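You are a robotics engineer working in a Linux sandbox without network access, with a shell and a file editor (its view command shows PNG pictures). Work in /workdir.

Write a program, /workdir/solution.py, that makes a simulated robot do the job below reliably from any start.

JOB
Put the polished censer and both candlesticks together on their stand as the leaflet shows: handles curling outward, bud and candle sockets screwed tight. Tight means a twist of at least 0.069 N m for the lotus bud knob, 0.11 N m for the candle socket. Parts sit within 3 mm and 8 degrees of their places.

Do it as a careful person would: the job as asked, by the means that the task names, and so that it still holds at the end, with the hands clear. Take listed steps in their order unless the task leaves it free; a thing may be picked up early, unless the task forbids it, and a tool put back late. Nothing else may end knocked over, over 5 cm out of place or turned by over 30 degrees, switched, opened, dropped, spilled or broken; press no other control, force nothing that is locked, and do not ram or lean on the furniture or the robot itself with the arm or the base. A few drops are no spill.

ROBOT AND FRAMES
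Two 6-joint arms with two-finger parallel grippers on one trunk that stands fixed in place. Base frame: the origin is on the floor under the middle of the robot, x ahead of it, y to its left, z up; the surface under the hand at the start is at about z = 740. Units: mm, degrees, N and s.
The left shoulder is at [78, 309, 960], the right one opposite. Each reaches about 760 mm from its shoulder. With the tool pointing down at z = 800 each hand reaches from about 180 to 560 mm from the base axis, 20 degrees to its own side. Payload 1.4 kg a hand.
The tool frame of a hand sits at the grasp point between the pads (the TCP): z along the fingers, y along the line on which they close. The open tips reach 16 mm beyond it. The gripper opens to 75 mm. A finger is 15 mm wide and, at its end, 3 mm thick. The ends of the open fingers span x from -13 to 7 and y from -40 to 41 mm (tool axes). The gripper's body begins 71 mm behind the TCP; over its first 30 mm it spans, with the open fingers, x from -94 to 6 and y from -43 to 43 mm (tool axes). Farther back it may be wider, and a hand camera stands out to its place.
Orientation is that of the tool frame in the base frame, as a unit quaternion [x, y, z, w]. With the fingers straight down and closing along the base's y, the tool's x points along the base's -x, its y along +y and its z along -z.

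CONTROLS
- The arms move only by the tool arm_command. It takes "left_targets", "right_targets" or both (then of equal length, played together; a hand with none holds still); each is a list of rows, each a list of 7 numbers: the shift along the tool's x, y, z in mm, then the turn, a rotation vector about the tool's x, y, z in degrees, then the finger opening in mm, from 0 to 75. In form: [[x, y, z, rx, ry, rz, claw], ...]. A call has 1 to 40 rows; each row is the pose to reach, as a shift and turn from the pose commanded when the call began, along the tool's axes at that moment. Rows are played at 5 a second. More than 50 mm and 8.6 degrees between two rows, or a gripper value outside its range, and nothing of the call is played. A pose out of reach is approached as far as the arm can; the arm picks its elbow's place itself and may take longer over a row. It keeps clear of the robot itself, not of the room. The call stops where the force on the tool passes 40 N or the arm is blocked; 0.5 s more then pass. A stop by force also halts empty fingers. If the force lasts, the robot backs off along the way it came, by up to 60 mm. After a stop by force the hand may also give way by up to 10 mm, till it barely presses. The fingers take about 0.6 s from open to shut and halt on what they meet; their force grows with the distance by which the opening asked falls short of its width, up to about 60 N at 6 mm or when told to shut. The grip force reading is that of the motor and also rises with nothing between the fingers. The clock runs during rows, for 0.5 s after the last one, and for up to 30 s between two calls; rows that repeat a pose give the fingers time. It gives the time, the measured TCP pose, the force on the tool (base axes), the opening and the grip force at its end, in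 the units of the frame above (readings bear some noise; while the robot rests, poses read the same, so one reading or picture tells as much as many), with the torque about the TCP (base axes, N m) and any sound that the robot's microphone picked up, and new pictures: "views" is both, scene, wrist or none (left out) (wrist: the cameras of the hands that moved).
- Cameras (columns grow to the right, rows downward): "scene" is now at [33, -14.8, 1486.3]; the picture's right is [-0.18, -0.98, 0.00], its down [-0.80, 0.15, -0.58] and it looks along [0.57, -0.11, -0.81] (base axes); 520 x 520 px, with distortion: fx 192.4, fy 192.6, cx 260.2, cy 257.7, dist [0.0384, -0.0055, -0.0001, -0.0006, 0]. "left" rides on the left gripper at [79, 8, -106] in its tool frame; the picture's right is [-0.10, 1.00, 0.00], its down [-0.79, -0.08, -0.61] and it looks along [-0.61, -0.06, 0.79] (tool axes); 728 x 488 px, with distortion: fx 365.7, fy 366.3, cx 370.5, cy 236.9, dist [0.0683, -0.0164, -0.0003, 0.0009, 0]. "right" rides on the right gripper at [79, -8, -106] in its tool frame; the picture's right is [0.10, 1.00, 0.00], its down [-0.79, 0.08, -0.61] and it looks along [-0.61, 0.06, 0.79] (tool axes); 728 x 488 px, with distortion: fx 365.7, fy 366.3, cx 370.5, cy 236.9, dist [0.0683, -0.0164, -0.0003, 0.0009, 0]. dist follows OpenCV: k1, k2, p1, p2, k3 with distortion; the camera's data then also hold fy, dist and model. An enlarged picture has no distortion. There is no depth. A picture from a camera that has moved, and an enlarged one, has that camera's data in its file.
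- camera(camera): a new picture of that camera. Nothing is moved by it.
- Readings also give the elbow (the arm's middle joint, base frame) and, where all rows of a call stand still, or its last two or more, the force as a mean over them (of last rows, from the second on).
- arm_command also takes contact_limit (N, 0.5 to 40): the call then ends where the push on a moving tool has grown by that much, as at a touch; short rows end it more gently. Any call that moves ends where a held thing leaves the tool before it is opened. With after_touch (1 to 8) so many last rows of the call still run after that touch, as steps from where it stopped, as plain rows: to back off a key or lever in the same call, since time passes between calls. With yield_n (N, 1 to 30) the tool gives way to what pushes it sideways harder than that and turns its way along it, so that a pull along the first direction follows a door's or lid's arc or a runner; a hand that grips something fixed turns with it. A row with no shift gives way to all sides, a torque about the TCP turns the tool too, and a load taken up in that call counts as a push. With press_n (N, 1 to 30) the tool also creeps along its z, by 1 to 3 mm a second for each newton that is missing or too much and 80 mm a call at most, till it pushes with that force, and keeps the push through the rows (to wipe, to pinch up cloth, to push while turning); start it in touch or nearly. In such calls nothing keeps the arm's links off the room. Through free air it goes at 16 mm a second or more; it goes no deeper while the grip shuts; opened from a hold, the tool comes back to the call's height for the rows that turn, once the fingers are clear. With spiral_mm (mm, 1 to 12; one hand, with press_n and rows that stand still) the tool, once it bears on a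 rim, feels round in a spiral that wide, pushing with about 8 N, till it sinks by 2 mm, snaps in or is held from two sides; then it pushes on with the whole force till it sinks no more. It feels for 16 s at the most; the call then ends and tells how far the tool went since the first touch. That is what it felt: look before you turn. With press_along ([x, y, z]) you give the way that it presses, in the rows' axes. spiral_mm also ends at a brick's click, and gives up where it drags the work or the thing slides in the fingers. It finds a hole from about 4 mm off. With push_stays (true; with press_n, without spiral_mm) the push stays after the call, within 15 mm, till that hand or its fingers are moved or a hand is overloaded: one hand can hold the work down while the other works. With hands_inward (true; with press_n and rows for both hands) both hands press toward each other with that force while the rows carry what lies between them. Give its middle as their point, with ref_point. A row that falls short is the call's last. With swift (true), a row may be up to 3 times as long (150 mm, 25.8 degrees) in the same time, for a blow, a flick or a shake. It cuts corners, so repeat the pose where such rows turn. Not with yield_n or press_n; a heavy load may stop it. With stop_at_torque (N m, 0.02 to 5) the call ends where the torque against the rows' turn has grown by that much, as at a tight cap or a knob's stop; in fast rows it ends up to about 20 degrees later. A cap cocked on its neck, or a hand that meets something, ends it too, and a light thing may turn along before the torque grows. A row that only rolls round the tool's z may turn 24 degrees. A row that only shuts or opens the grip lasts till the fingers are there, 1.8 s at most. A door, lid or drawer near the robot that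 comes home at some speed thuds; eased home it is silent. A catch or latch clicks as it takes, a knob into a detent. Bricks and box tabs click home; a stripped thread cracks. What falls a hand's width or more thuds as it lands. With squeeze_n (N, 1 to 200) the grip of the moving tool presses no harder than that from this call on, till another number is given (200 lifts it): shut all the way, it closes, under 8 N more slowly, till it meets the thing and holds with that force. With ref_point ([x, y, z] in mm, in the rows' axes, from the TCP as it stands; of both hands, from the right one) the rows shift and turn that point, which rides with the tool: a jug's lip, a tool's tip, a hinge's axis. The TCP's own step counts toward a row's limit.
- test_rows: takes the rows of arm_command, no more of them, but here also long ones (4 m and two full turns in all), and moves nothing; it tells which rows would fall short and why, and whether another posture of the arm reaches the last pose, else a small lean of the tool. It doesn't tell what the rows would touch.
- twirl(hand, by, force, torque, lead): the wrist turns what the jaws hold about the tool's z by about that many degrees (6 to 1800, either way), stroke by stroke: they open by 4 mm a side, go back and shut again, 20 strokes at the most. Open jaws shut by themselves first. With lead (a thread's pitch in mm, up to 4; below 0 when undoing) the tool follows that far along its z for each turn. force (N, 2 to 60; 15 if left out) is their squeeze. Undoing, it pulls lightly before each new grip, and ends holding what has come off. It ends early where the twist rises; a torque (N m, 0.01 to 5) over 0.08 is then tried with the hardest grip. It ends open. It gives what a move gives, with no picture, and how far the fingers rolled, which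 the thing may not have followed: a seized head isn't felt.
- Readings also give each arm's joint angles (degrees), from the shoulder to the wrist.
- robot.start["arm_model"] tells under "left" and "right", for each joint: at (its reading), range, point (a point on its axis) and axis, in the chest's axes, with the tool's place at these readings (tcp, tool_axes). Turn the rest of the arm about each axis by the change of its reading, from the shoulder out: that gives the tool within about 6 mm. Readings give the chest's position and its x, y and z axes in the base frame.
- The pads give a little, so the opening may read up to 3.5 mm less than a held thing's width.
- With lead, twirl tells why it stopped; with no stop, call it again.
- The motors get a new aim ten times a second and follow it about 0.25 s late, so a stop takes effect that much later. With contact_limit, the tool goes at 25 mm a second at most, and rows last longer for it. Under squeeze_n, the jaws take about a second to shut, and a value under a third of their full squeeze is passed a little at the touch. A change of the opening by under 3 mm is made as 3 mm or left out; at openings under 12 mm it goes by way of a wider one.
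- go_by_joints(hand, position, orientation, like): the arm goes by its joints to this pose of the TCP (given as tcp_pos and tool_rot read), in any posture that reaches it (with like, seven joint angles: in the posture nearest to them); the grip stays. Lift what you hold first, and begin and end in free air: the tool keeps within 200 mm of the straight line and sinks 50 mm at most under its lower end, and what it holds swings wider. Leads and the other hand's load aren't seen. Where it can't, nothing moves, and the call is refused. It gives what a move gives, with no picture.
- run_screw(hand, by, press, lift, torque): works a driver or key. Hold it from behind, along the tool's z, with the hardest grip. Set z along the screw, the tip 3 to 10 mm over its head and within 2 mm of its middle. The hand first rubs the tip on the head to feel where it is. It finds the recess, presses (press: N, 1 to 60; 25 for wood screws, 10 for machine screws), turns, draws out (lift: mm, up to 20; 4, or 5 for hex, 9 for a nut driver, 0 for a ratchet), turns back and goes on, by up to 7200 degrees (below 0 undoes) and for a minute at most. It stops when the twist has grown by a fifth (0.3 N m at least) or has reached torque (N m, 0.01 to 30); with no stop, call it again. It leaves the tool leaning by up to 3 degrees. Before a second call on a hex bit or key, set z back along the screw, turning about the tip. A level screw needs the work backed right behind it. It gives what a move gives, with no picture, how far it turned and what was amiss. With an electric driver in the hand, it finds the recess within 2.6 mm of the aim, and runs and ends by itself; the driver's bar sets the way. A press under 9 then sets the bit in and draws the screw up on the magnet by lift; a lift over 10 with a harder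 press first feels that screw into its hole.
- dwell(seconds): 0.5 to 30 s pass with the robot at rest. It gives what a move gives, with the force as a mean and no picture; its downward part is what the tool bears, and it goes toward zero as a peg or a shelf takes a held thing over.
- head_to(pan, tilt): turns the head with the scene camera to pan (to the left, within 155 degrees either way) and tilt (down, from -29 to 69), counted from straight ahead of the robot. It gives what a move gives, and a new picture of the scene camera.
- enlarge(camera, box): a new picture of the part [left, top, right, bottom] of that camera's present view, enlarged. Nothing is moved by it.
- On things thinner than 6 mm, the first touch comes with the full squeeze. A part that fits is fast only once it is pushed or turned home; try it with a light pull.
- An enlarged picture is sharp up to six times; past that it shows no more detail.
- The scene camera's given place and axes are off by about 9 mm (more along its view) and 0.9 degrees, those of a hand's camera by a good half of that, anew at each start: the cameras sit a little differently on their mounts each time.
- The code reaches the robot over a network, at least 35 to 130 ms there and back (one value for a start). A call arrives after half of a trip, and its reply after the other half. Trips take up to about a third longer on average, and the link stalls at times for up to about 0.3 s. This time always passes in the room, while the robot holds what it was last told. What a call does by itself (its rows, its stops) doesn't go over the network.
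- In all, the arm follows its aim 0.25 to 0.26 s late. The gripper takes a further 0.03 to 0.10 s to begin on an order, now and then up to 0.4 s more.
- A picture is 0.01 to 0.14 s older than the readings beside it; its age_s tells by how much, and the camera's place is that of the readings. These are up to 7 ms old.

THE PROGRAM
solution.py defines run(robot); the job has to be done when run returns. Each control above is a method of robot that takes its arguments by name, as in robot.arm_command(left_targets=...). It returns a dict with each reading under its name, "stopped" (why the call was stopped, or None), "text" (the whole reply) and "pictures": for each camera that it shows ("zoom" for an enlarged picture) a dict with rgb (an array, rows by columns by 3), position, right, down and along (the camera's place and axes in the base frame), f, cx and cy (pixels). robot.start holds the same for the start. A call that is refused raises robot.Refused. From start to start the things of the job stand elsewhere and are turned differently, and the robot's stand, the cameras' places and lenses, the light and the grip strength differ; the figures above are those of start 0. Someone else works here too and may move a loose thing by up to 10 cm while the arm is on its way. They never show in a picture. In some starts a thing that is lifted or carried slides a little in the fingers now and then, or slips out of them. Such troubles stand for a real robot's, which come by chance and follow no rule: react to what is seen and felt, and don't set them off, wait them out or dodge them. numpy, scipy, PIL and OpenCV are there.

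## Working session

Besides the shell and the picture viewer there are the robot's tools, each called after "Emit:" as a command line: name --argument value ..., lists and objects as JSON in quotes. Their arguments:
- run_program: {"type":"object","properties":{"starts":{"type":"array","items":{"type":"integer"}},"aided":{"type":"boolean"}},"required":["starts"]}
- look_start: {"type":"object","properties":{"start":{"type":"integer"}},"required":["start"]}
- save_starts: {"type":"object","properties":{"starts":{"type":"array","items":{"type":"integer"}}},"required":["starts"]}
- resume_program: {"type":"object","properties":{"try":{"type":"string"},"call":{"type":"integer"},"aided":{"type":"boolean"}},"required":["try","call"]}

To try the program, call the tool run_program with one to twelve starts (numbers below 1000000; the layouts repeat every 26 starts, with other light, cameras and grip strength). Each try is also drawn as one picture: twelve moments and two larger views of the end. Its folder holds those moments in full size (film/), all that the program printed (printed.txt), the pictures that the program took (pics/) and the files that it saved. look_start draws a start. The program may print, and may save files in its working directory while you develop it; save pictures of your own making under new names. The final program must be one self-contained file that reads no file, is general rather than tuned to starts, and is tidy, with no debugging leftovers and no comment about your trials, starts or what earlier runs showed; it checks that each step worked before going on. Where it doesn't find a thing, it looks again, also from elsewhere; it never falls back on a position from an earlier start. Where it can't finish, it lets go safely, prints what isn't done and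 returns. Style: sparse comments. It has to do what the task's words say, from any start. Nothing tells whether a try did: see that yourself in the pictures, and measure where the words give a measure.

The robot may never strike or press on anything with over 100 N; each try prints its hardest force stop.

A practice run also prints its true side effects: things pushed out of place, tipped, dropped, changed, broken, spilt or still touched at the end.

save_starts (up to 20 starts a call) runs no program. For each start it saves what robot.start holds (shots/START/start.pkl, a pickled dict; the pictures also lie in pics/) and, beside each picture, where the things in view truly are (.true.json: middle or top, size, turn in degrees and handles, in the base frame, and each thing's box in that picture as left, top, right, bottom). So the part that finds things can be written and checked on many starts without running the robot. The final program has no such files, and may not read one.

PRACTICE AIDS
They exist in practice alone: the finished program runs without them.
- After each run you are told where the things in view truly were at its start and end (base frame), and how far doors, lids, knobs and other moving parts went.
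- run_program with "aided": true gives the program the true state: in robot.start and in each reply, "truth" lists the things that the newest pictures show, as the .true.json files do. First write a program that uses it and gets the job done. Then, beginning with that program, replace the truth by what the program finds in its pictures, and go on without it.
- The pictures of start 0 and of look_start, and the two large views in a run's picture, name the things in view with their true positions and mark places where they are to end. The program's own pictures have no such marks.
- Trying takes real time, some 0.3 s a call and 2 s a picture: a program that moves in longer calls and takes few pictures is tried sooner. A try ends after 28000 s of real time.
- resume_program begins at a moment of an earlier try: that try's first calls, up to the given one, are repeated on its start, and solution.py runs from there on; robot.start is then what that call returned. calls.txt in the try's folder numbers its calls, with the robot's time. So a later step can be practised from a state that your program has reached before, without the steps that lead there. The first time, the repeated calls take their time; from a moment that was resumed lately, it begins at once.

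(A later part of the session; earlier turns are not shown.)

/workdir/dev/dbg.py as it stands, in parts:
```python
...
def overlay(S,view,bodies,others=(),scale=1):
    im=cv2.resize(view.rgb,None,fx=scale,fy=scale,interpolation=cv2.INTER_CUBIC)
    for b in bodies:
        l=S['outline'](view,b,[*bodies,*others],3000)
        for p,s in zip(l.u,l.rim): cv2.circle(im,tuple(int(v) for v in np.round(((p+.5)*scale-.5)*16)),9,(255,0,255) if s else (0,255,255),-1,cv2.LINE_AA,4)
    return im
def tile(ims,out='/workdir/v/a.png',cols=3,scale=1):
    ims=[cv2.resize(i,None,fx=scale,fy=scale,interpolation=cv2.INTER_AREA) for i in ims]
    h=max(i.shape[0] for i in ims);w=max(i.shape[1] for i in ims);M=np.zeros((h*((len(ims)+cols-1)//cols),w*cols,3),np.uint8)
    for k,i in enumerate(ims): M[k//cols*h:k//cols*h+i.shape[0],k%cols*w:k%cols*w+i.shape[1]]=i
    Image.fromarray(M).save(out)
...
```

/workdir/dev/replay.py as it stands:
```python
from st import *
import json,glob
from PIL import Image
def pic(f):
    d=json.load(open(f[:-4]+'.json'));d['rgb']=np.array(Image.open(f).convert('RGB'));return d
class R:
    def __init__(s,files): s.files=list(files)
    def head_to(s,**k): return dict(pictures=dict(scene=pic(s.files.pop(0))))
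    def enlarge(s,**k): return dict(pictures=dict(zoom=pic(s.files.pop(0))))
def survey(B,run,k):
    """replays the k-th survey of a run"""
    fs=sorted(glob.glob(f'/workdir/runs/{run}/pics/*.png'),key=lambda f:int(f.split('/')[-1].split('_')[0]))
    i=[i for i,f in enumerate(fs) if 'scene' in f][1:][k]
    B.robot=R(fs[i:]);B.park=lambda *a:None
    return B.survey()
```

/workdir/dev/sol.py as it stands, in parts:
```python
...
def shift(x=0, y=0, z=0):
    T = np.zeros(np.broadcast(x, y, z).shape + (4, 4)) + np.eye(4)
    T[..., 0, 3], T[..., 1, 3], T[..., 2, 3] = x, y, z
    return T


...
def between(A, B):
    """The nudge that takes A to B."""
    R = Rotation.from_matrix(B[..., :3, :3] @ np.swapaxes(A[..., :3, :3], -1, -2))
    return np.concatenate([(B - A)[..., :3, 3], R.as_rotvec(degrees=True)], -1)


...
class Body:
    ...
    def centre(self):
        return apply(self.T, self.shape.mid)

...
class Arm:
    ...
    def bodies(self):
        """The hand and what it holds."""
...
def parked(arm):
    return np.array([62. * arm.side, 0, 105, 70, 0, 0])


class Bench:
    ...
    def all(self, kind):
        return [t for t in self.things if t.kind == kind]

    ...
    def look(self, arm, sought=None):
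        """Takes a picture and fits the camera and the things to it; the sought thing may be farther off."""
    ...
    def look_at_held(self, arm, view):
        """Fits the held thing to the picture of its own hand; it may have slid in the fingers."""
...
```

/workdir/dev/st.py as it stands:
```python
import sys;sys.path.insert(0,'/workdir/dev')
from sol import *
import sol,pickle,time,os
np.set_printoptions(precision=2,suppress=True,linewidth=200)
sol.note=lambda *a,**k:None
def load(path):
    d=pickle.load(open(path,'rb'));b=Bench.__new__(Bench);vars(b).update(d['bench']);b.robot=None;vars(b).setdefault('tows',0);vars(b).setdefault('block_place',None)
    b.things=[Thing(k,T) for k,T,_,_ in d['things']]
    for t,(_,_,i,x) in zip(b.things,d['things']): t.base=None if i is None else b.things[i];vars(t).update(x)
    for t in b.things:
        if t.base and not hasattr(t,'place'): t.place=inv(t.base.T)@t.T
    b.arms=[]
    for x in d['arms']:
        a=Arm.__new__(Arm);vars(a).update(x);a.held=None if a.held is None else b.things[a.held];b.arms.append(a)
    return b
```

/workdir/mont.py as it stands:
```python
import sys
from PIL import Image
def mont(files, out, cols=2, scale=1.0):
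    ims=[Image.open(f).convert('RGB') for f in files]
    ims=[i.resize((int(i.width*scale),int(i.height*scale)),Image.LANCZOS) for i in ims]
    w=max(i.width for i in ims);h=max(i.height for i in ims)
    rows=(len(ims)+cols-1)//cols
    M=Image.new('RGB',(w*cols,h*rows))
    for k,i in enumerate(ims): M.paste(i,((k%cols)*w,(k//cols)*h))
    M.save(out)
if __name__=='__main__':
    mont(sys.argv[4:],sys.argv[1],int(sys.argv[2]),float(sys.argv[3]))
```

```bash
cd /workdir/runs/069_start74 && python ../../mont.py /tmp/m.png 2 1 o0193.jpg o0203.jpg o0229.jpg o0278.jpg && python ../../mont.py /tmp/m2.png 2 1 o0070.jpg o0086.jpg o0118.jpg o0126.jpg
```

```text
(no output)
```

View /tmp/m.png

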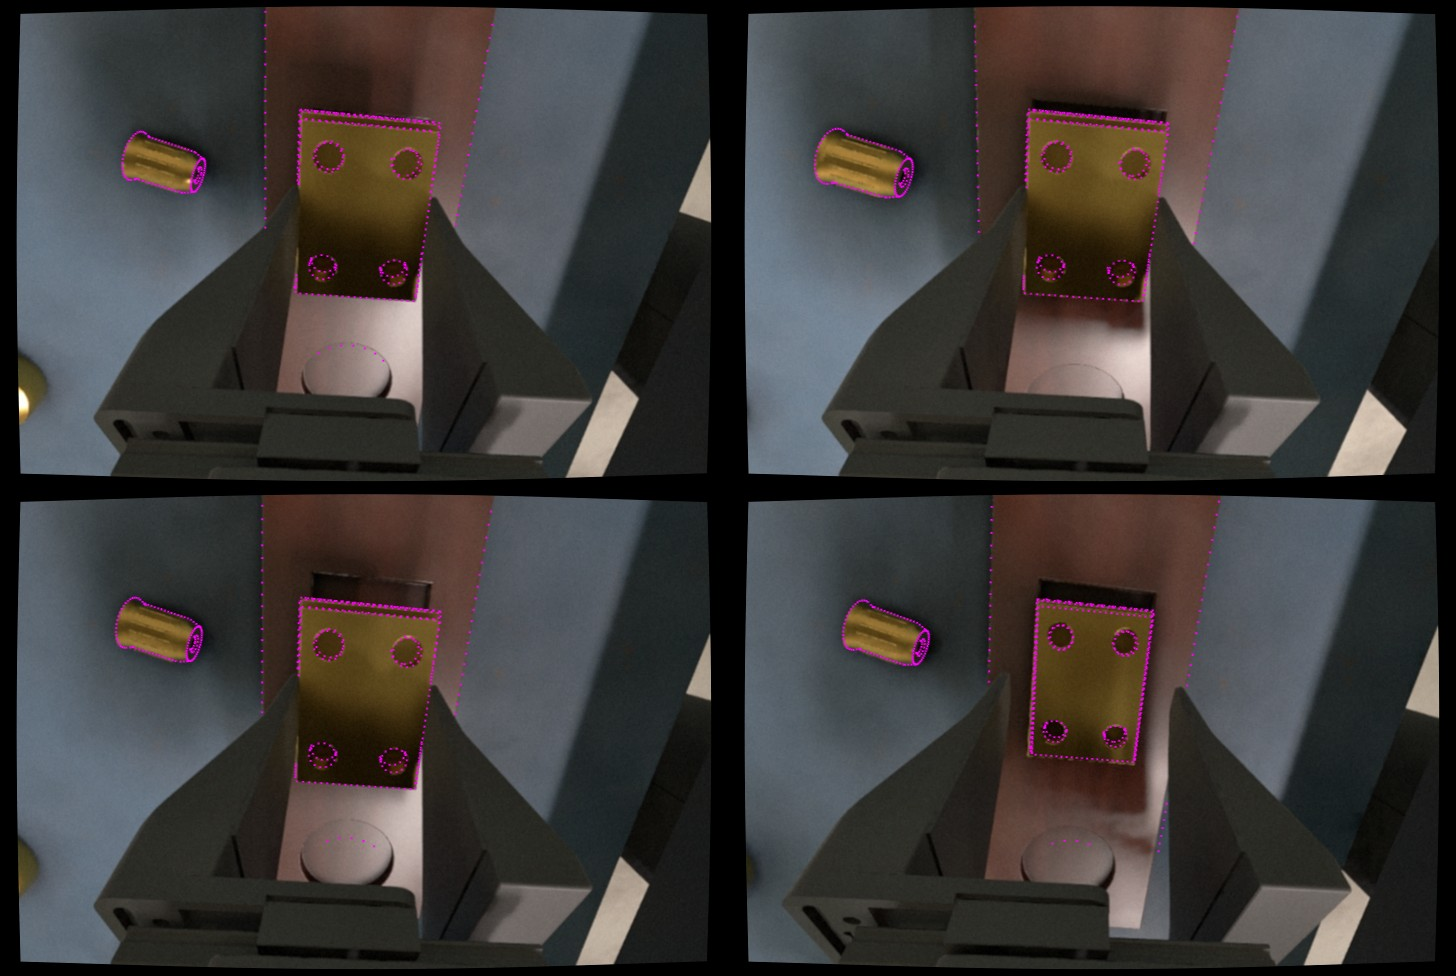

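View /tmp/m2.png

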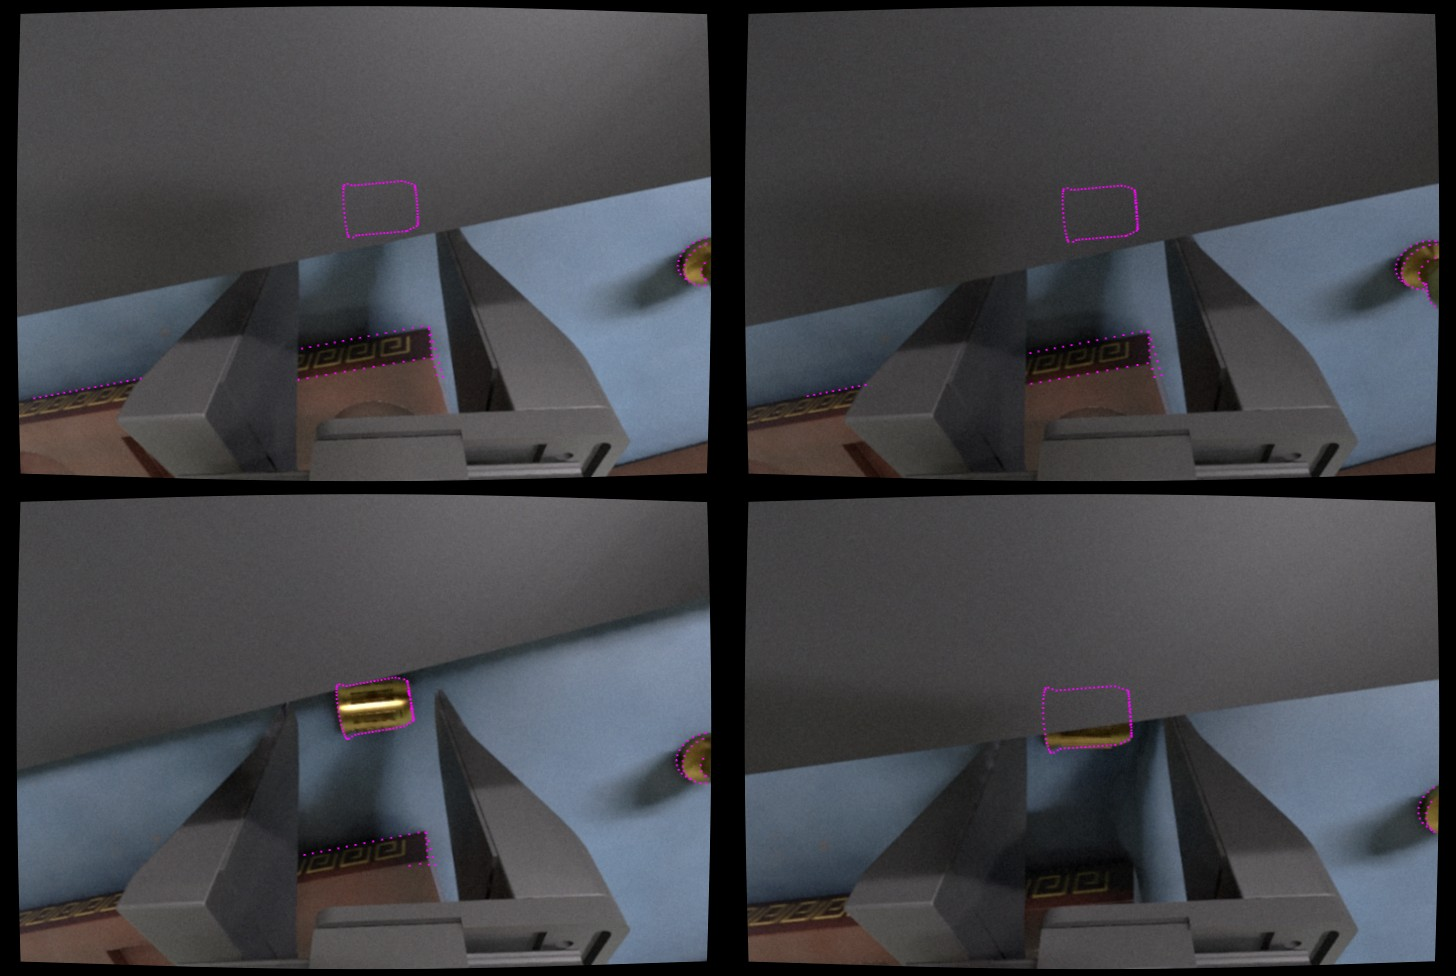

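```bash
cd /workdir; sed -n 1,260p src/c_vision.py; grep -n "stand" src/b_shapes.py
```

```text
# ---------------------------------------------------------------- pictures

def camera_pose(pic):
    return pose(pic['position'], Rotation.from_matrix(np.c_[pic['right'], pic['down'], pic['along']]))


def stitch(pics):
    """One picture out of enlargements that share their viewpoint."""
    f = min(p['f'] for p in pics)
    ends = np.array([(np.array([(0, 0), p['rgb'].shape[1::-1]]) - (p['cx'], p['cy'])) / p['f'] for p in pics])
    lo, hi = ends[:, 0].min(0), ends[:, 1].max(0)
    size, centre = tuple(int(v) for v in (hi - lo) * f), -lo * f
    total = 0
    for p in pics:
        k = f / p['f']
        ramps = [np.minimum(np.arange(n) + 1, n - np.arange(n)).clip(0, 30) for n in p['rgb'].shape[:2]]
        weight = np.minimum.outer(*ramps)[..., None] ** 2
        place = np.array([[k, 0, centre[0] - k * p['cx']], [0, k, centre[1] - k * p['cy']]])
        total = total + cv2.warpAffine(np.dstack([p['rgb'] * weight, weight]).astype(np.float32), place, size)
    rgb = (total[..., :3] / np.maximum(total[..., 3:], 1e-3)).round().astype(np.uint8)
    return dict(pics[0], rgb=rgb, f=f, cx=centre[0], cy=centre[1])


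class View:
    """A picture without distortion and the pose T of its camera."""

    def __init__(self, pic, T=None):
        self.rgb, self.f, self.c = pic['rgb'], pic['f'], np.array([pic['cx'], pic['cy']])
        if 'dist' in pic:
            K, plain = (np.array([[self.f, 0, self.c[0]], [0, fy, self.c[1]], [0, 0, 1]]) for fy in (pic['fy'], self.f))
            self.rgb = cv2.undistort(self.rgb, K, np.array(pic['dist']), None, plain)
        self.T = camera_pose(pic) if T is None else T
        self.size = np.array(self.rgb.shape[1::-1])
        self.valid = cv2.erode(self.rgb.any(2).astype(np.uint8), np.ones((9, 9)), borderValue=0) > 0
        self._levels, self._masks = {}, None

    def level(self, blur):
        if blur not in self._levels:
            self._levels[blur] = np.log(cv2.GaussianBlur(self.rgb.astype(np.float32), (0, 0), blur) + 25)
        return self._levels[blur]

    def mask(self, colour):
        if self._masks is None:
            L = np.log(cv2.GaussianBlur(self.rgb.astype(np.float32), (0, 0), 1) + 6)
            red, warm = L[..., 0] - L[..., 1], L[..., 1] - L[..., 2]
            blue = (red + warm < -.12) & (warm < 0)
            if blue.mean() > .05:
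                red = red - np.clip(np.median(red[blue]) + .15, -.08, .08)
                warm = warm - np.clip(np.median(warm[blue]) + .13, -.08, .08)
            brass = (warm > .28 + .8 * np.maximum(red, 0)) & (red > -.15)
            masks = dict(table=(red + warm < -.13) & (warm < 0), brass=brass, wood=(red > .17) & (warm < .1 + .9 * red))
            masks['paper'] = ~masks['table'] & ~masks['wood'] & (L[..., 1] > 4.3)
            self._masks = {k: cv2.morphologyEx(m.astype(np.uint8), cv2.MORPH_CLOSE, np.ones((3, 3)))
                           for k, m in masks.items()}
        return self._masks[colour]

    def local(self, X):
        return (X - self.T[:3, 3]) @ self.T[:3, :3]

    def project(self, X):
        X = self.local(X)
        return self.f * X[..., :2] / np.maximum(X[..., 2:], 1) + self.c

    def on_level(self, u, height):
        ray = self.T[:3, :3] @ np.r_[(u - self.c) / self.f, 1]
        return self.T[:3, 3] + ray * (height - self.T[2, 3]) / min(ray[2], -1e-3)

    def paint(self, image, body, origin=0, scale=1, value=1):
        for L in body.shape.solids:
            X = apply(body.T, L)
            if self.local(X)[..., 2].min() > 10:
                u = np.round(((self.project(X) - origin + .5) / scale - .5) * 16).astype(np.int32)
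                for j in range(len(L) - 1):
                    cv2.fillConvexPoly(image, cv2.convexHull(u[j:j + 2].reshape(-1, 2)), value, shift=4)
        return image


def read_at(image, u):
    u = u.astype(np.float32).reshape(len(u), -1, 2)
    return cv2.remap(image, u[..., 0], u[..., 1], cv2.INTER_LINEAR, borderMode=cv2.BORDER_REPLICATE)


# ---------------------------------------------------------------- fitting shapes to pictures

Outline = namedtuple('Outline', 'X u normal rim spacing')


def outline(view, body, blockers, most=400, border=0):
    """Points on the body's visible edges, with their pixels and outward normals in the picture."""
    shape, eye = body.shape, view.T[:3, 3]
    toward = (eye - body.T[:3, 3]) @ body.T[:3, :3] - shape.points
    a, b = (np.einsum('ij,ij->i', face, toward) > 0 for face in (shape.face_a, shape.face_b))
    k = np.flatnonzero((a != b) | (a & shape.sharp))
    X = apply(body.T, shape.points[k])
    u = view.project(X)
    keep = (view.local(X)[:, 2] > 20) & (u > -border).all(1) & (u < view.size - 1 + border).all(1)
    if not border:
        keep[keep] = view.valid[tuple(u[keep].astype(int).T[::-1])]
    stride = 1 + keep.sum() // (2 * most)
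    k, X = k[keep][::stride], X[keep][::stride]
    sight = unit(body.centre - eye)
    for other in blockers:
        off = other.centre - eye
        if len(k) and norm(np.cross(off, sight)) < other.shape.radius + shape.radius * 1.3:
            keep = ~other.shape.hides(other.T, X, eye)
            k, X = k[keep], X[keep]
    u, R = view.project(X), .1 * body.T[:3, :3].T
    along = view.project(X + shape.tangent[k] @ R) - u
    normal = unit(along[:, ::-1] * [1, -1])
    outward = view.project(X + (shape.face_a + shape.face_b)[k] @ R) - u
    normal *= np.where((outward * normal).sum(1) < 0, -1, 1)[:, None]
    keep = norm(along, axis=1) * view.local(X)[:, 2] / view.f > .025
    spacing = norm(along, axis=1) * 10 * shape.length[k] * stride
    return Outline(X[keep], u[keep], normal[keep], ((a != b) & shape.tinted)[k][keep], spacing[keep])


def edges(view, line, reach):
    """Offsets along each normal, and how much each looks like an edge."""
    step = max(1, round(reach / 16))
    d = np.arange(-np.ceil(reach / step) - 2, np.ceil(reach / step) + 3) * step
    aside = line.normal[:, ::-1] * [-1.5 * step, 1.5 * step]
    rays = [read_at(view.level(.8 * step), (line.u + s * aside)[:, None] + line.normal[:, None] * d[:, None])
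            for s in (-1, 0, 1)]
    mean = sum(rays) / 3
    slope = norm(mean[:, 2:] - mean[:, :-2], axis=2)
    a, b, c = slope[:, :-2], slope[:, 1:-1], slope[:, 2:]
    peak = (b > a) & (b >= c) & (b > .025)
    clean = np.maximum(b - .7 * norm(rays[2] - rays[0], axis=2)[:, 2:-2], 0) ** 2
    offset = d[2:-2] + peak * step * .5 * (a - c) / np.minimum(a - 2 * b + c, -1e-9)
    return offset, peak * clean / (clean + .06 ** 2)


def pixel_rates(view, line, about):
    X = view.local(line.X)
    g = np.c_[line.normal, -(line.normal * X[:, :2]).sum(1) / X[:, 2]] * view.f / X[:, 2:] @ view.T[:3, :3].T
    return np.c_[g, np.radians(np.cross(line.X - about, g))]


def fit(view, bodies, others=(), camera=None, reach=(12, 6, 3)):
    """Moves the free bodies, and the camera if it has a covariance, so that the outlines meet the edges."""
    free = [b for b in bodies if b.cov is not None]
    prior = block_diag(*[inv(c) for c in [np.eye(6) * 1e-9 if camera is None else camera] + [b.cov for b in free]])
    total, H = np.zeros(len(prior)), prior
    for px in reach:
        data = {}
        for body in bodies:
            body.score = body.seen = 0
            line = outline(view, body, [*bodies, *others])
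            if len(line.u) >= 8:
                J = np.zeros((len(line.u), len(prior)))
                J[:, :6] = -pixel_rates(view, line, view.T[:3, 3])
                for i, mover in enumerate(free, 1):
                    if mover in body.chain():
                        J[:, 6 * i:6 * i + 6] = pixel_rates(view, line, mover.T[:3, 3])
                data[body] = (*edges(view, line, px), J, np.minimum(line.spacing / 60, .1), line)
        if not data:
            break
        offset, strength, J, share = (np.concatenate([row[i] for row in data.values()]) for i in range(4))
        d = np.zeros(len(prior))
        for s in np.geomspace(px / 2, max(px / 6, .6), 8):
            miss = offset - (J @ d)[:, None]
            p = strength * np.exp(-.5 * (miss / s) ** 2)
            p *= share[:, None] / (p.sum(1, keepdims=True) + .15) / s ** 2
            H = (J.T * p.sum(1)) @ J + prior
            d = d + np.linalg.solve(H, J.T @ (p * miss).sum(1) - prior @ (total + d))
        total += d
        for body, (offset, strength, J, share, line) in data.items():
            hit = (strength * np.exp(-.5 * (offset - (J @ d)[:, None]) ** 2)).max(1)
            body.score, body.seen = np.average(hit, weights=line.spacing), line.spacing.sum()
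            body.contrast = body.score
            if body.shape.colour and line.rim.any():
                sides = read_at(view.mask(body.shape.colour), line.u[:, None] + line.normal[:, None] * [[-4], [4]])
                body.contrast = (sides[line.rim] @ [1., -1.]).mean()
        view.T = nudge(view.T, d[:6])
        pivots = {b: b.T[:3, 3] for b in free}
        for body in bodies:
            for mover in body.chain():
                if mover in pivots:
                    body.T = nudge(body.T, d[6:].reshape(-1, 6)[free.index(mover)], pivots[mover])
    return inv(H)


def search(view, bodies, others, cov, about, rng):
    """The common nudge of the bodies, within its covariance, that lays them best over their colours."""
    lines = {b: outline(view, b, [b, *others], 60, view.f * .2) for b in bodies}
    mean, scatter, info = np.zeros(6), 1.5 * cov, inv(cov)
    for n, blur in ((2500, 6), (800, 5), (500, 3), (400, 2), (400, 2)):
        blur *= view.f / 365
        d = rng.multivariate_normal(mean, scatter, n)
        R = Rotation.from_rotvec(d[:, 3:], degrees=True).as_matrix()
        soft = {c: cv2.GaussianBlur((view.mask(c) * view.valid).astype(np.float32), (0, 0), blur)
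                for c in {b.shape.colour for b in bodies}}
        score = -np.einsum('ni,ij,nj->n', d, info, d)
        for body, line in lines.items():
            if line.rim.any():
                u = view.project((line.X[line.rim] - about) @ R.transpose(0, 2, 1) + (about + d[:, :3])[:, None])
                step = line.normal[line.rim] * blur
                gain = read_at(soft[body.shape.colour], u - step) - read_at(soft[body.shape.colour], u + step)
                gain *= ((u > blur * 3) & (u < view.size - blur * 3)).all(2)
                score += gain @ line.spacing[line.rim] * 365 / view.f
        elite = d[np.argsort(-score)[:12]]
        mean, scatter = elite[0], (elite - elite[0]).T @ (elite - elite[0]) / 24 + scatter * .08
    return mean


# ---------------------------------------------------------------- finding things

def level_cov(lateral, turning):
    return spread([lateral, lateral, .001, .001, .001, turning])


def ways_to_rest(kind):
    upright = [0] if kind in ROUND else np.arange(0, 360 if kind == 'leaflet' else 180, 10)
    ways = [] if kind == 'handle' else [rz(upright)]
    ways += [rz([0] if kind in ROUND and tilt(T) > 170 else np.arange(0, 360, 20)) @ T for T in FALLEN.get(kind, ())]
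    return ways


def judge(view, thing, others, woods, blob, region):
    """Fits a guessed thing and rates it by its edges and by how well it covers its blob."""
    px = view.f / view.local(thing.centre)[2]
    if thing.kind == 'leaflet':
        d = search(view, [thing], others, level_cov(25, 6), thing.centre, np.random.default_rng(0))
        thing.T = nudge(thing.T, d, thing.centre)
    thing.cov = level_cov(8, 12)
    fit(view, [thing], others, reach=np.array([.25, .1, 0, 0]) * px * min(thing.shape.radius, 60) + 3)
    stamp = view.paint(np.zeros_like(blob), thing) * view.valid * region
    for wood in woods:
        if wood.shape.hides(wood.T, apply(thing.T, thing.shape.rough), view.T[:3, 3]).mean() > .05:
            view.paint(stamp, wood, value=0)
    shared, own, whole = (cv2.countNonZero(m) for m in (stamp & blob, stamp, blob))
    thing.rating = .5 * thing.score + shared / max(own, 1) * (shared / whole) ** .7
    return thing


def propped(view, thing, others):
    """The best fit of a loose thing under the assumption that one of its sides lies on something."""
    corners, fits = apply(thing.T, thing.shape.corners), []
    reach = np.array([.15, .08, .04]) * view.f / view.local(thing.centre)[2] * min(thing.shape.radius, 60) + 2
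    for way in rz(yaw(thing.T) + np.arange(0, 360, 45)):
        angle = min(1000 / np.ptp(corners @ way[:3, 1]), 20)
        body = Thing(thing.kind, nudge(thing.T, np.r_[0, 0, 0, angle * way[:3, 0]], thing.centre))
        for slant, px in ((angle / 2, reach), (angle / 4, reach[1:]), (.001, reach[1:])):
            body.T, body.cov = resting(thing.kind, body.T, corners[:, 2].min()), spread([6, 6, .001, slant, slant, 4])
            fit(view, [body], others, reach=px)
        fits.append(body)
    return max(fits, key=lambda b: b.score)


def guesses(view, kind, spot, votes, floor):
    """The placings of a kind of thing near a pixel that gather the most votes."""
    shape = SHAPES[kind]
    spot = view.on_level(spot, floor + min(shape.mid[2], 25))
    px = view.f / view.local(spot)[2]
    scale = max(1, round(px * shape.radius / 22))
    half = int(px * shape.radius / scale * 1.15) + 2
    corner = np.round(view.project(spot)) - 2 * half * scale
    place = np.array([[1, 0, -corner[0]], [0, 1, -corner[1]]])
    window = cv2.resize(cv2.warpAffine(votes, place, (4 * half * scale,) * 2), (4 * half,) * 2,
                        interpolation=cv2.INTER_AREA)
87:        """Which of the points X the shape, standing at T, hides from the eye."""
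106:    'stand': Shape([slab([(155, 48, 0), (155, 48, 25)]), slab([(36.6, 26.6, 25), (36.6, 26.6, 19)])]
139:NEEDED = Counter(stand=1, block=1, leaflet=1, plinth=1, bowl=1, lid=1, bud=1, handle=2, foot=2, stem=2, dish=2,
189:        self.kind, self.home = kind, kind == 'stand'
204:    """T, raised or lowered till the shape stands on a level surface."""
210:    'plinth': ('stand', [shift(z=19)], 6),
215:    'foot': ('stand', [shift(x, 0, 19) for x in (-RECESS, RECESS)], 6),
240:    """Every way in which a handle can stand in the block or in an ear of the bowl."""
```

```bash
cd /workdir && sed -n 20,125p src/b_shapes.py; cat dev/dbg.py; cat > dev/t_69.py <<'E'
from replay import *
from dbg import overlay
run=sys.argv[1] if len(sys.argv)>1 else '069_start74'
def plays(run):
    f=open(f'/workdir/runs/{run}/plays.pkl','rb');out=[]
    try:
        while 1: out.append(pickle.load(f))
    except EOFError: return out
P=plays(run);B=load(f'/workdir/runs/{run}/state_1.pkl');arm=B.arms[1]
st=B.all('stand')[0];pl=B.all('plinth')[0];T0=st.T.copy()
class RR:
    def camera(s,camera): return dict(pictures={camera:pic(s.f)})
B.robot=RR();B.arms[0].q=parked(B.arms[0])
fs={int(f.split('/')[-1].split('_')[0]):f for f in glob.glob(f'/workdir/runs/{run}/pics/*right.png')}
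print(sorted(fs)[-15:])
ims=[]
for n in (190,193,195,203,209,215,220,226,229):
    p=[p for p in P if p['n']<=n and p['hand']=='right'][-1]
    arm.q,arm.gap,arm.held=p['q'],p['gap'],pl;arm.grip=arm.gripped=p['grip']
    B.robot.f=fs[min(k for k in fs if k>=n+OFF)] if (OFF:=3) else 0
    v=B.look(arm);B.look_at_held(arm,v)
    print(n,B.robot.f[-14:],between(T0,st.T).round(1),st.score,st.seen,between(B.all('socket')[0].T,B.all('socket')[1].T)[:2])
E
cd dev; ls ../runs/069_start74/pics | grep png | tail -32 | tr '\n' ' '
```

```text
class Shape:
    """A solid made of lofts (stacks of rings); a loft that runs downward is a hole."""

    def __init__(self, lofts, colour='brass', steel=(), step=1.2, cell=.5, crease=33):
        self.solids = [L for L in lofts if L[-1, 0, 2] > L[0, 0, 2]]
        self.colour, self.cell = colour, cell
        self.corners = np.concatenate([L.reshape(-1, 3) for L in self.solids])
        self.lo, self.hi = self.corners.min(0), self.corners.max(0)
        self.mid = (self.lo + self.hi) / 2
        self.radius = norm(self.corners - self.mid, axis=1).max()
        self._sample_edges(lofts, steel, step, crease)
        self._fill(lofts)
        self._sample_skin()

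    def _sample_edges(self, lofts, steel, step, crease):
        rows, tinted = [], []
        for i, L in enumerate(lofts):
            hole, ahead = L[-1, 0, 2] < L[0, 0, 2], np.roll(L, -1, 1)
            faces = unit(np.cross(ahead[:-1] - L[1:], ahead[1:] - L[:-1]))
            up = np.zeros_like(faces[:1]) + [0, 0, 1]
            capped = np.concatenate([up if hole else -up, faces, up])
            rings = np.stack([L, ahead, capped[:-1], capped[1:]], 2).reshape(-1, 4, 3)
            seams = np.stack([L[:-1], L[1:], faces, np.roll(faces, 1, 1)], 2).reshape(-1, 4, 3)
            rows += [rings, seams]
            tinted += [not hole and i not in steel] * (len(rings) + len(seams))
        E = np.concatenate(rows)
        length = norm(E[:, 1] - E[:, 0], axis=1)
        n = np.maximum(1, np.round(length / step)).astype(int)
        i = np.repeat(np.arange(len(E)), n)
        t = (np.arange(len(i)) - np.repeat(np.cumsum(n) - n, n) + .5) / n[i]
        self.points = E[i, 0] + (E[i, 1] - E[i, 0]) * t[:, None]
        self.tangent, self.face_a, self.face_b = unit(E[i, 1] - E[i, 0]), E[i, 2], E[i, 3]
        self.length, self.tinted = (length / n)[i], np.array(tinted)[i]
        self.sharp = (self.face_a * self.face_b).sum(1) < np.cos(np.radians(crease))

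    def _fill(self, lofts):
        self.origin = self.lo - 2 * self.cell
        grid = np.zeros(np.ceil((self.hi - self.lo) / self.cell).astype(int)[::-1] + 5, np.uint8)
        for L in lofts:
            hole = L[-1, 0, 2] < L[0, 0, 2]
            L = L[::-1] if hole else L
            z, inset = L[:, 0, 2], (-1 if hole else .8) * self.cell
            for k, layer in enumerate(grid):
                h = self.origin[2] + k * self.cell
                if z[0] + inset <= h <= z[-1] - inset:
                    u = np.interp(h, z, np.arange(len(z)))
                    j = min(int(u), len(z) - 2)
                    ring = (L[j] + (L[j + 1] - L[j]) * (u - j) - self.origin)[:, :2] / self.cell
                    cv2.fillPoly(layer, [np.round(ring * 16).astype(np.int32)], int(not hole), shift=4)
        self.grid = np.array([cv2.erode(layer, np.ones((3, 3))) for layer in grid], bool)

    def _sample_skin(self):
        padded = np.pad(self.grid, 1)
        inner = np.logical_and.reduce([np.roll(padded, s, a) for s in (-1, 1) for a in range(3)])[1:-1, 1:-1, 1:-1]
        X = np.r_[self.points, np.argwhere(self.grid & ~inner)[:, ::-1] * self.cell + self.origin]
        self.skin, self.rough = (X[np.unique(np.floor(X / d), axis=0, return_index=True)[1]]
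                                 for d in (max(3, 2 * self.cell), 9))

    def around(self, X, radius):
        """The shape with only those of its edges that lie near a point."""
        part, near = copy(self), norm(self.points - X, axis=1) < radius
        for name in 'points', 'tangent', 'face_a', 'face_b', 'length', 'tinted', 'sharp':
            setattr(part, name, getattr(self, name)[near])
        return part

    def hides(self, T, X, eye):
        """Which of the points X the shape, standing at T, hides from the eye."""
        X = (X - T[:3, 3]) @ T[:3, :3]
        ray = (eye - T[:3, 3]) @ T[:3, :3] - X
        far = norm(ray, axis=1)
        ray = ray / far[:, None] + 1e-9
        a, b = (self.lo - X) / ray, (self.hi - X) / ray
        t0 = np.maximum(np.minimum(a, b).max(1), 2.4 * self.cell)
        t1 = np.minimum(np.maximum(a, b).min(1), far)
        hidden = t1 > t0
        t = t0[hidden, None] + (t1 - t0)[hidden, None] * np.linspace(0, 1, 48) ** 1.3
        at = (X[hidden, None] + ray[hidden, None] * t[..., None] - self.origin) / self.cell + .5
        at = np.clip(at.astype(np.int32), 0, np.array(self.grid.shape[::-1]) - 1)
        hidden[hidden] = self.grid[at[..., 2], at[..., 1], at[..., 0]].any(1)
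        return hidden


LEGS = [(x, y) for x in (-21, 21) for y in (-14, 14)]
EAR, PEG, RECESS, HOLES = 44, 12.3, 115, (-28, 28)
SHAPES = {
    'stand': Shape([slab([(155, 48, 0), (155, 48, 25)]), slab([(36.6, 26.6, 25), (36.6, 26.6, 19)])]
                   + [lathe([(26.7, 25), (26.7, 19)], x) for x in (-RECESS, RECESS)], 'wood', step=2.5, cell=1),
    'block': Shape([slab([(60, 35, 0), (60, 35, 22)])] + [slab([(3.4, 3.4, 22), (3.4, 3.4, 9)], x) for x in HOLES],
                   'wood', step=2, cell=1),
    'leaflet': Shape([boxes([(-211, 211, -91, -80, 0), (-211, 211, 91, 102, 266)])], 'paper', step=6, cell=3),
    'plinth': Shape([slab([(35, 25, 0), (36, 26, 1), (36, 26, 12), (35.4, 25.4, 12.7)]),
                     slab([(33, 24, 12.7), (33, 24, 22)])] + [lathe([(5.15, 22), (5.15, 15)], *p) for p in LEGS]),
    'bowl': Shape([lathe([(14.6, 17.9), (32.7, 28.8), (36.5, 37.8), (36.5, 43.6), (33.9, 51.9), (27.4, 58.1),
                          (27, 68.8)])]
                  + [lathe([(2, 0), (3.9, 1.4), (3.9, 10.6), (7, 21.5), (7, 24)], *p) for p in LEGS]
                  + [slab([(11.9, 7, 36.4), (11.9, 7, 52.7)], x) for x in (-EAR, EAR)]
                  + [lathe([(23.9, 68.8), (23.9, 30)])]
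                  + [slab([(3.4, 3.3, 52.7), (3.4, 3.3, 40)], x) for x in (-EAR, EAR)]),
    'lid': Shape([lathe([(21.5, 0), (23.4, 2), (23.4, 6.5)]),
                  lathe([(28, 6), (28, 15), (22, 22), (10, 27), (2.5, 27.7)]),
                  lathe([(2.5, 27.4), (2.5, 35.6), (1.5, 36.6)])], steel=[2]),
    'bud': Shape([lathe([(8.9, 0), (10.7, 4.2), (10.7, 15.3), (7.3, 23.3), (1.2, 31.6)]),
                  lathe([(2.8, 11), (2.8, 1), (3.8, 0)])], step=.8),
    'handle': Shape([slab([(2, 2, 0), (2.9, 2.9, 1.3), (2.9, 2.9, PEG)]),
                     plate([(-5.7, 10.7, PEG), (-3.9, 7.9, 36.5), (-3.5, 12.9, 42), (-1.6, 15.6, 45.1),
import pickle,time,numpy as np,cv2
from PIL import Image
np.set_printoptions(precision=2,suppress=True,linewidth=170)
def overlay(S,view,bodies,others=(),scale=1):
    im=cv2.resize(view.rgb,None,fx=scale,fy=scale,interpolation=cv2.INTER_CUBIC)
    for b in bodies:
        l=S['outline'](view,b,[*bodies,*others],3000)
        for p,s in zip(l.u,l.rim): cv2.circle(im,tuple(int(v) for v in np.round(((p+.5)*scale-.5)*16)),9,(255,0,255) if s else (0,255,255),-1,cv2.LINE_AA,4)
    return im
def tile(ims,out='/workdir/v/a.png',cols=3,scale=1):
    ims=[cv2.resize(i,None,fx=scale,fy=scale,interpolation=cv2.INTER_AREA) for i in ims]
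    h=max(i.shape[0] for i in ims);w=max(i.shape[1] for i in ims);M=np.zeros((h*((len(ims)+cols-1)//cols),w*cols,3),np.uint8)
    for k,i in enumerate(ims): M[k//cols*h:k//cols*h+i.shape[0],k%cols*w:k%cols*w+i.shape[1]]=i
    Image.fromarray(M).save(out)
def kind_of(t): return {'knob':'bud'}.get(t['name'].split()[-1],t['name'].split()[-1])
206_right.png 208_right.png 211_right.png 214_right.png 218_right.png 220_right.png 228_right.png 235_right.png 241_right.png 246_right.png 253_right.png 256_right.png 259_left.png 260_zoom.png 263_left.png 264_zoom.png 267_zoom.png 272_zoom.png 278_zoom.png 290_zoom.png 297_zoom.png 300_zoom.png 308_right.png 313_scene.png 314_zoom.png 315_zoom.png 316_zoom.png 317_zoom.png 318_zoom.png 319_zoom.png 320_zoom.png 321_zoom.png 
```

```bash
cd /workdir/dev && cat > t_69.py <<'E'
from replay import *
from dbg import overlay,tile
run='069_start74'
def plays(run):
    f=open(f'/workdir/runs/{run}/plays.pkl','rb');out=[]
    try:
        while 1: out.append(pickle.load(f))
    except EOFError: return out
P=plays(run);B=load(f'/workdir/runs/{run}/state_1.pkl');arm=B.arms[1]
B2=load(f'/workdir/runs/{run}/state_2.pkl')
st=B.all('stand')[0];pl=B.all('plinth')[0];T0=st.T.copy();print('after survey',between(T0,B2.all('stand')[0].T))
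class RR:
    def camera(s,camera): return dict(pictures={camera:pic(s.f)})
B.robot=RR();B.arms[0].q=parked(B.arms[0])
ims=[];sock=max(B.all('socket'),key=lambda t:t.centre[0]);S0=sock.T.copy()
for n,k in zip((190,193,195,203,209,215,220,226,229),(214,218,220,228,235,241,246,253,256)):
    p=[p for p in P if p['n']<=n and p['hand']=='right'][-1]
    arm.q,arm.gap,arm.held=p['q'],p['gap'],pl;arm.grip=arm.gripped=p['grip'] if p['grip'] is not None else arm.grip
    B.robot.f=f'/workdir/runs/{run}/pics/{k}_right.png'
    v=B.look(arm);B.look_at_held(arm,v)
    print(n,between(T0,st.T).round(1),round(st.score,2),round(st.seen),'socket',between(S0,sock.T)[:2],'held',between(st.T@shift(z=19),pl.T)[:3])
    ims.append(overlay(vars(sol),v,[st],arm.bodies(),2)[:900,400:1100])
tile([ims[i] for i in (1,2,3,7)],'/tmp/m.png',4,.7)
E
OPENBLAS_NUM_THREADS=1 python t_69.py
```

```text
after survey [ 0.66  7.56  0.   -0.   -0.   -0.26]
190 [ 0.3 -0.5  0.  -0.   0.   0. ] 0.67 463 socket [0. 0.] held [-108.76 -169.87   10.  ]
193 [-0.   0.9  0.  -0.   0.  -0.1] 0.73 781 socket [-1.54 -0.25] held [ 1.15 -1.34 30.15]
195 [ 0.1  1.9  0.  -0.   0.  -0.3] 0.88 717 socket [-2.08 -0.55] held [ 0.   -0.8  12.11]
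203 [ 0.4  3.7  0.  -0.   0.  -0.3] 0.86 729 socket [-1.53 -0.41] held [ 0.17 -0.76  7.45]
209 [ 0.   4.9  0.  -0.   0.  -0.1] 0.87 722 socket [-1.93  0.05] held [ 1.42 -0.67  8.05]
215 [-0.   6.5  0.  -0.   0.  -0.1] 0.86 727 socket [-2.   -0.21] held [ 0.83 -0.73  7.12]
220 [ 0.6  7.7  0.  -0.   0.  -0.2] 0.85 651 socket [-1.31 -1.06] held [-0.35 -0.88  7.32]
226 [-0.1  7.9  0.  -0.   0.   0.1] 0.78 680 socket [-2.34 -1.49] held [ 0.42 -0.93  4.78]
229 [ 0.3 10.1  0.  -0.   0.  -0.1] 0.74 748 socket [-1.26 -1.38] held [ 0.01 -0.76 27.95]
```

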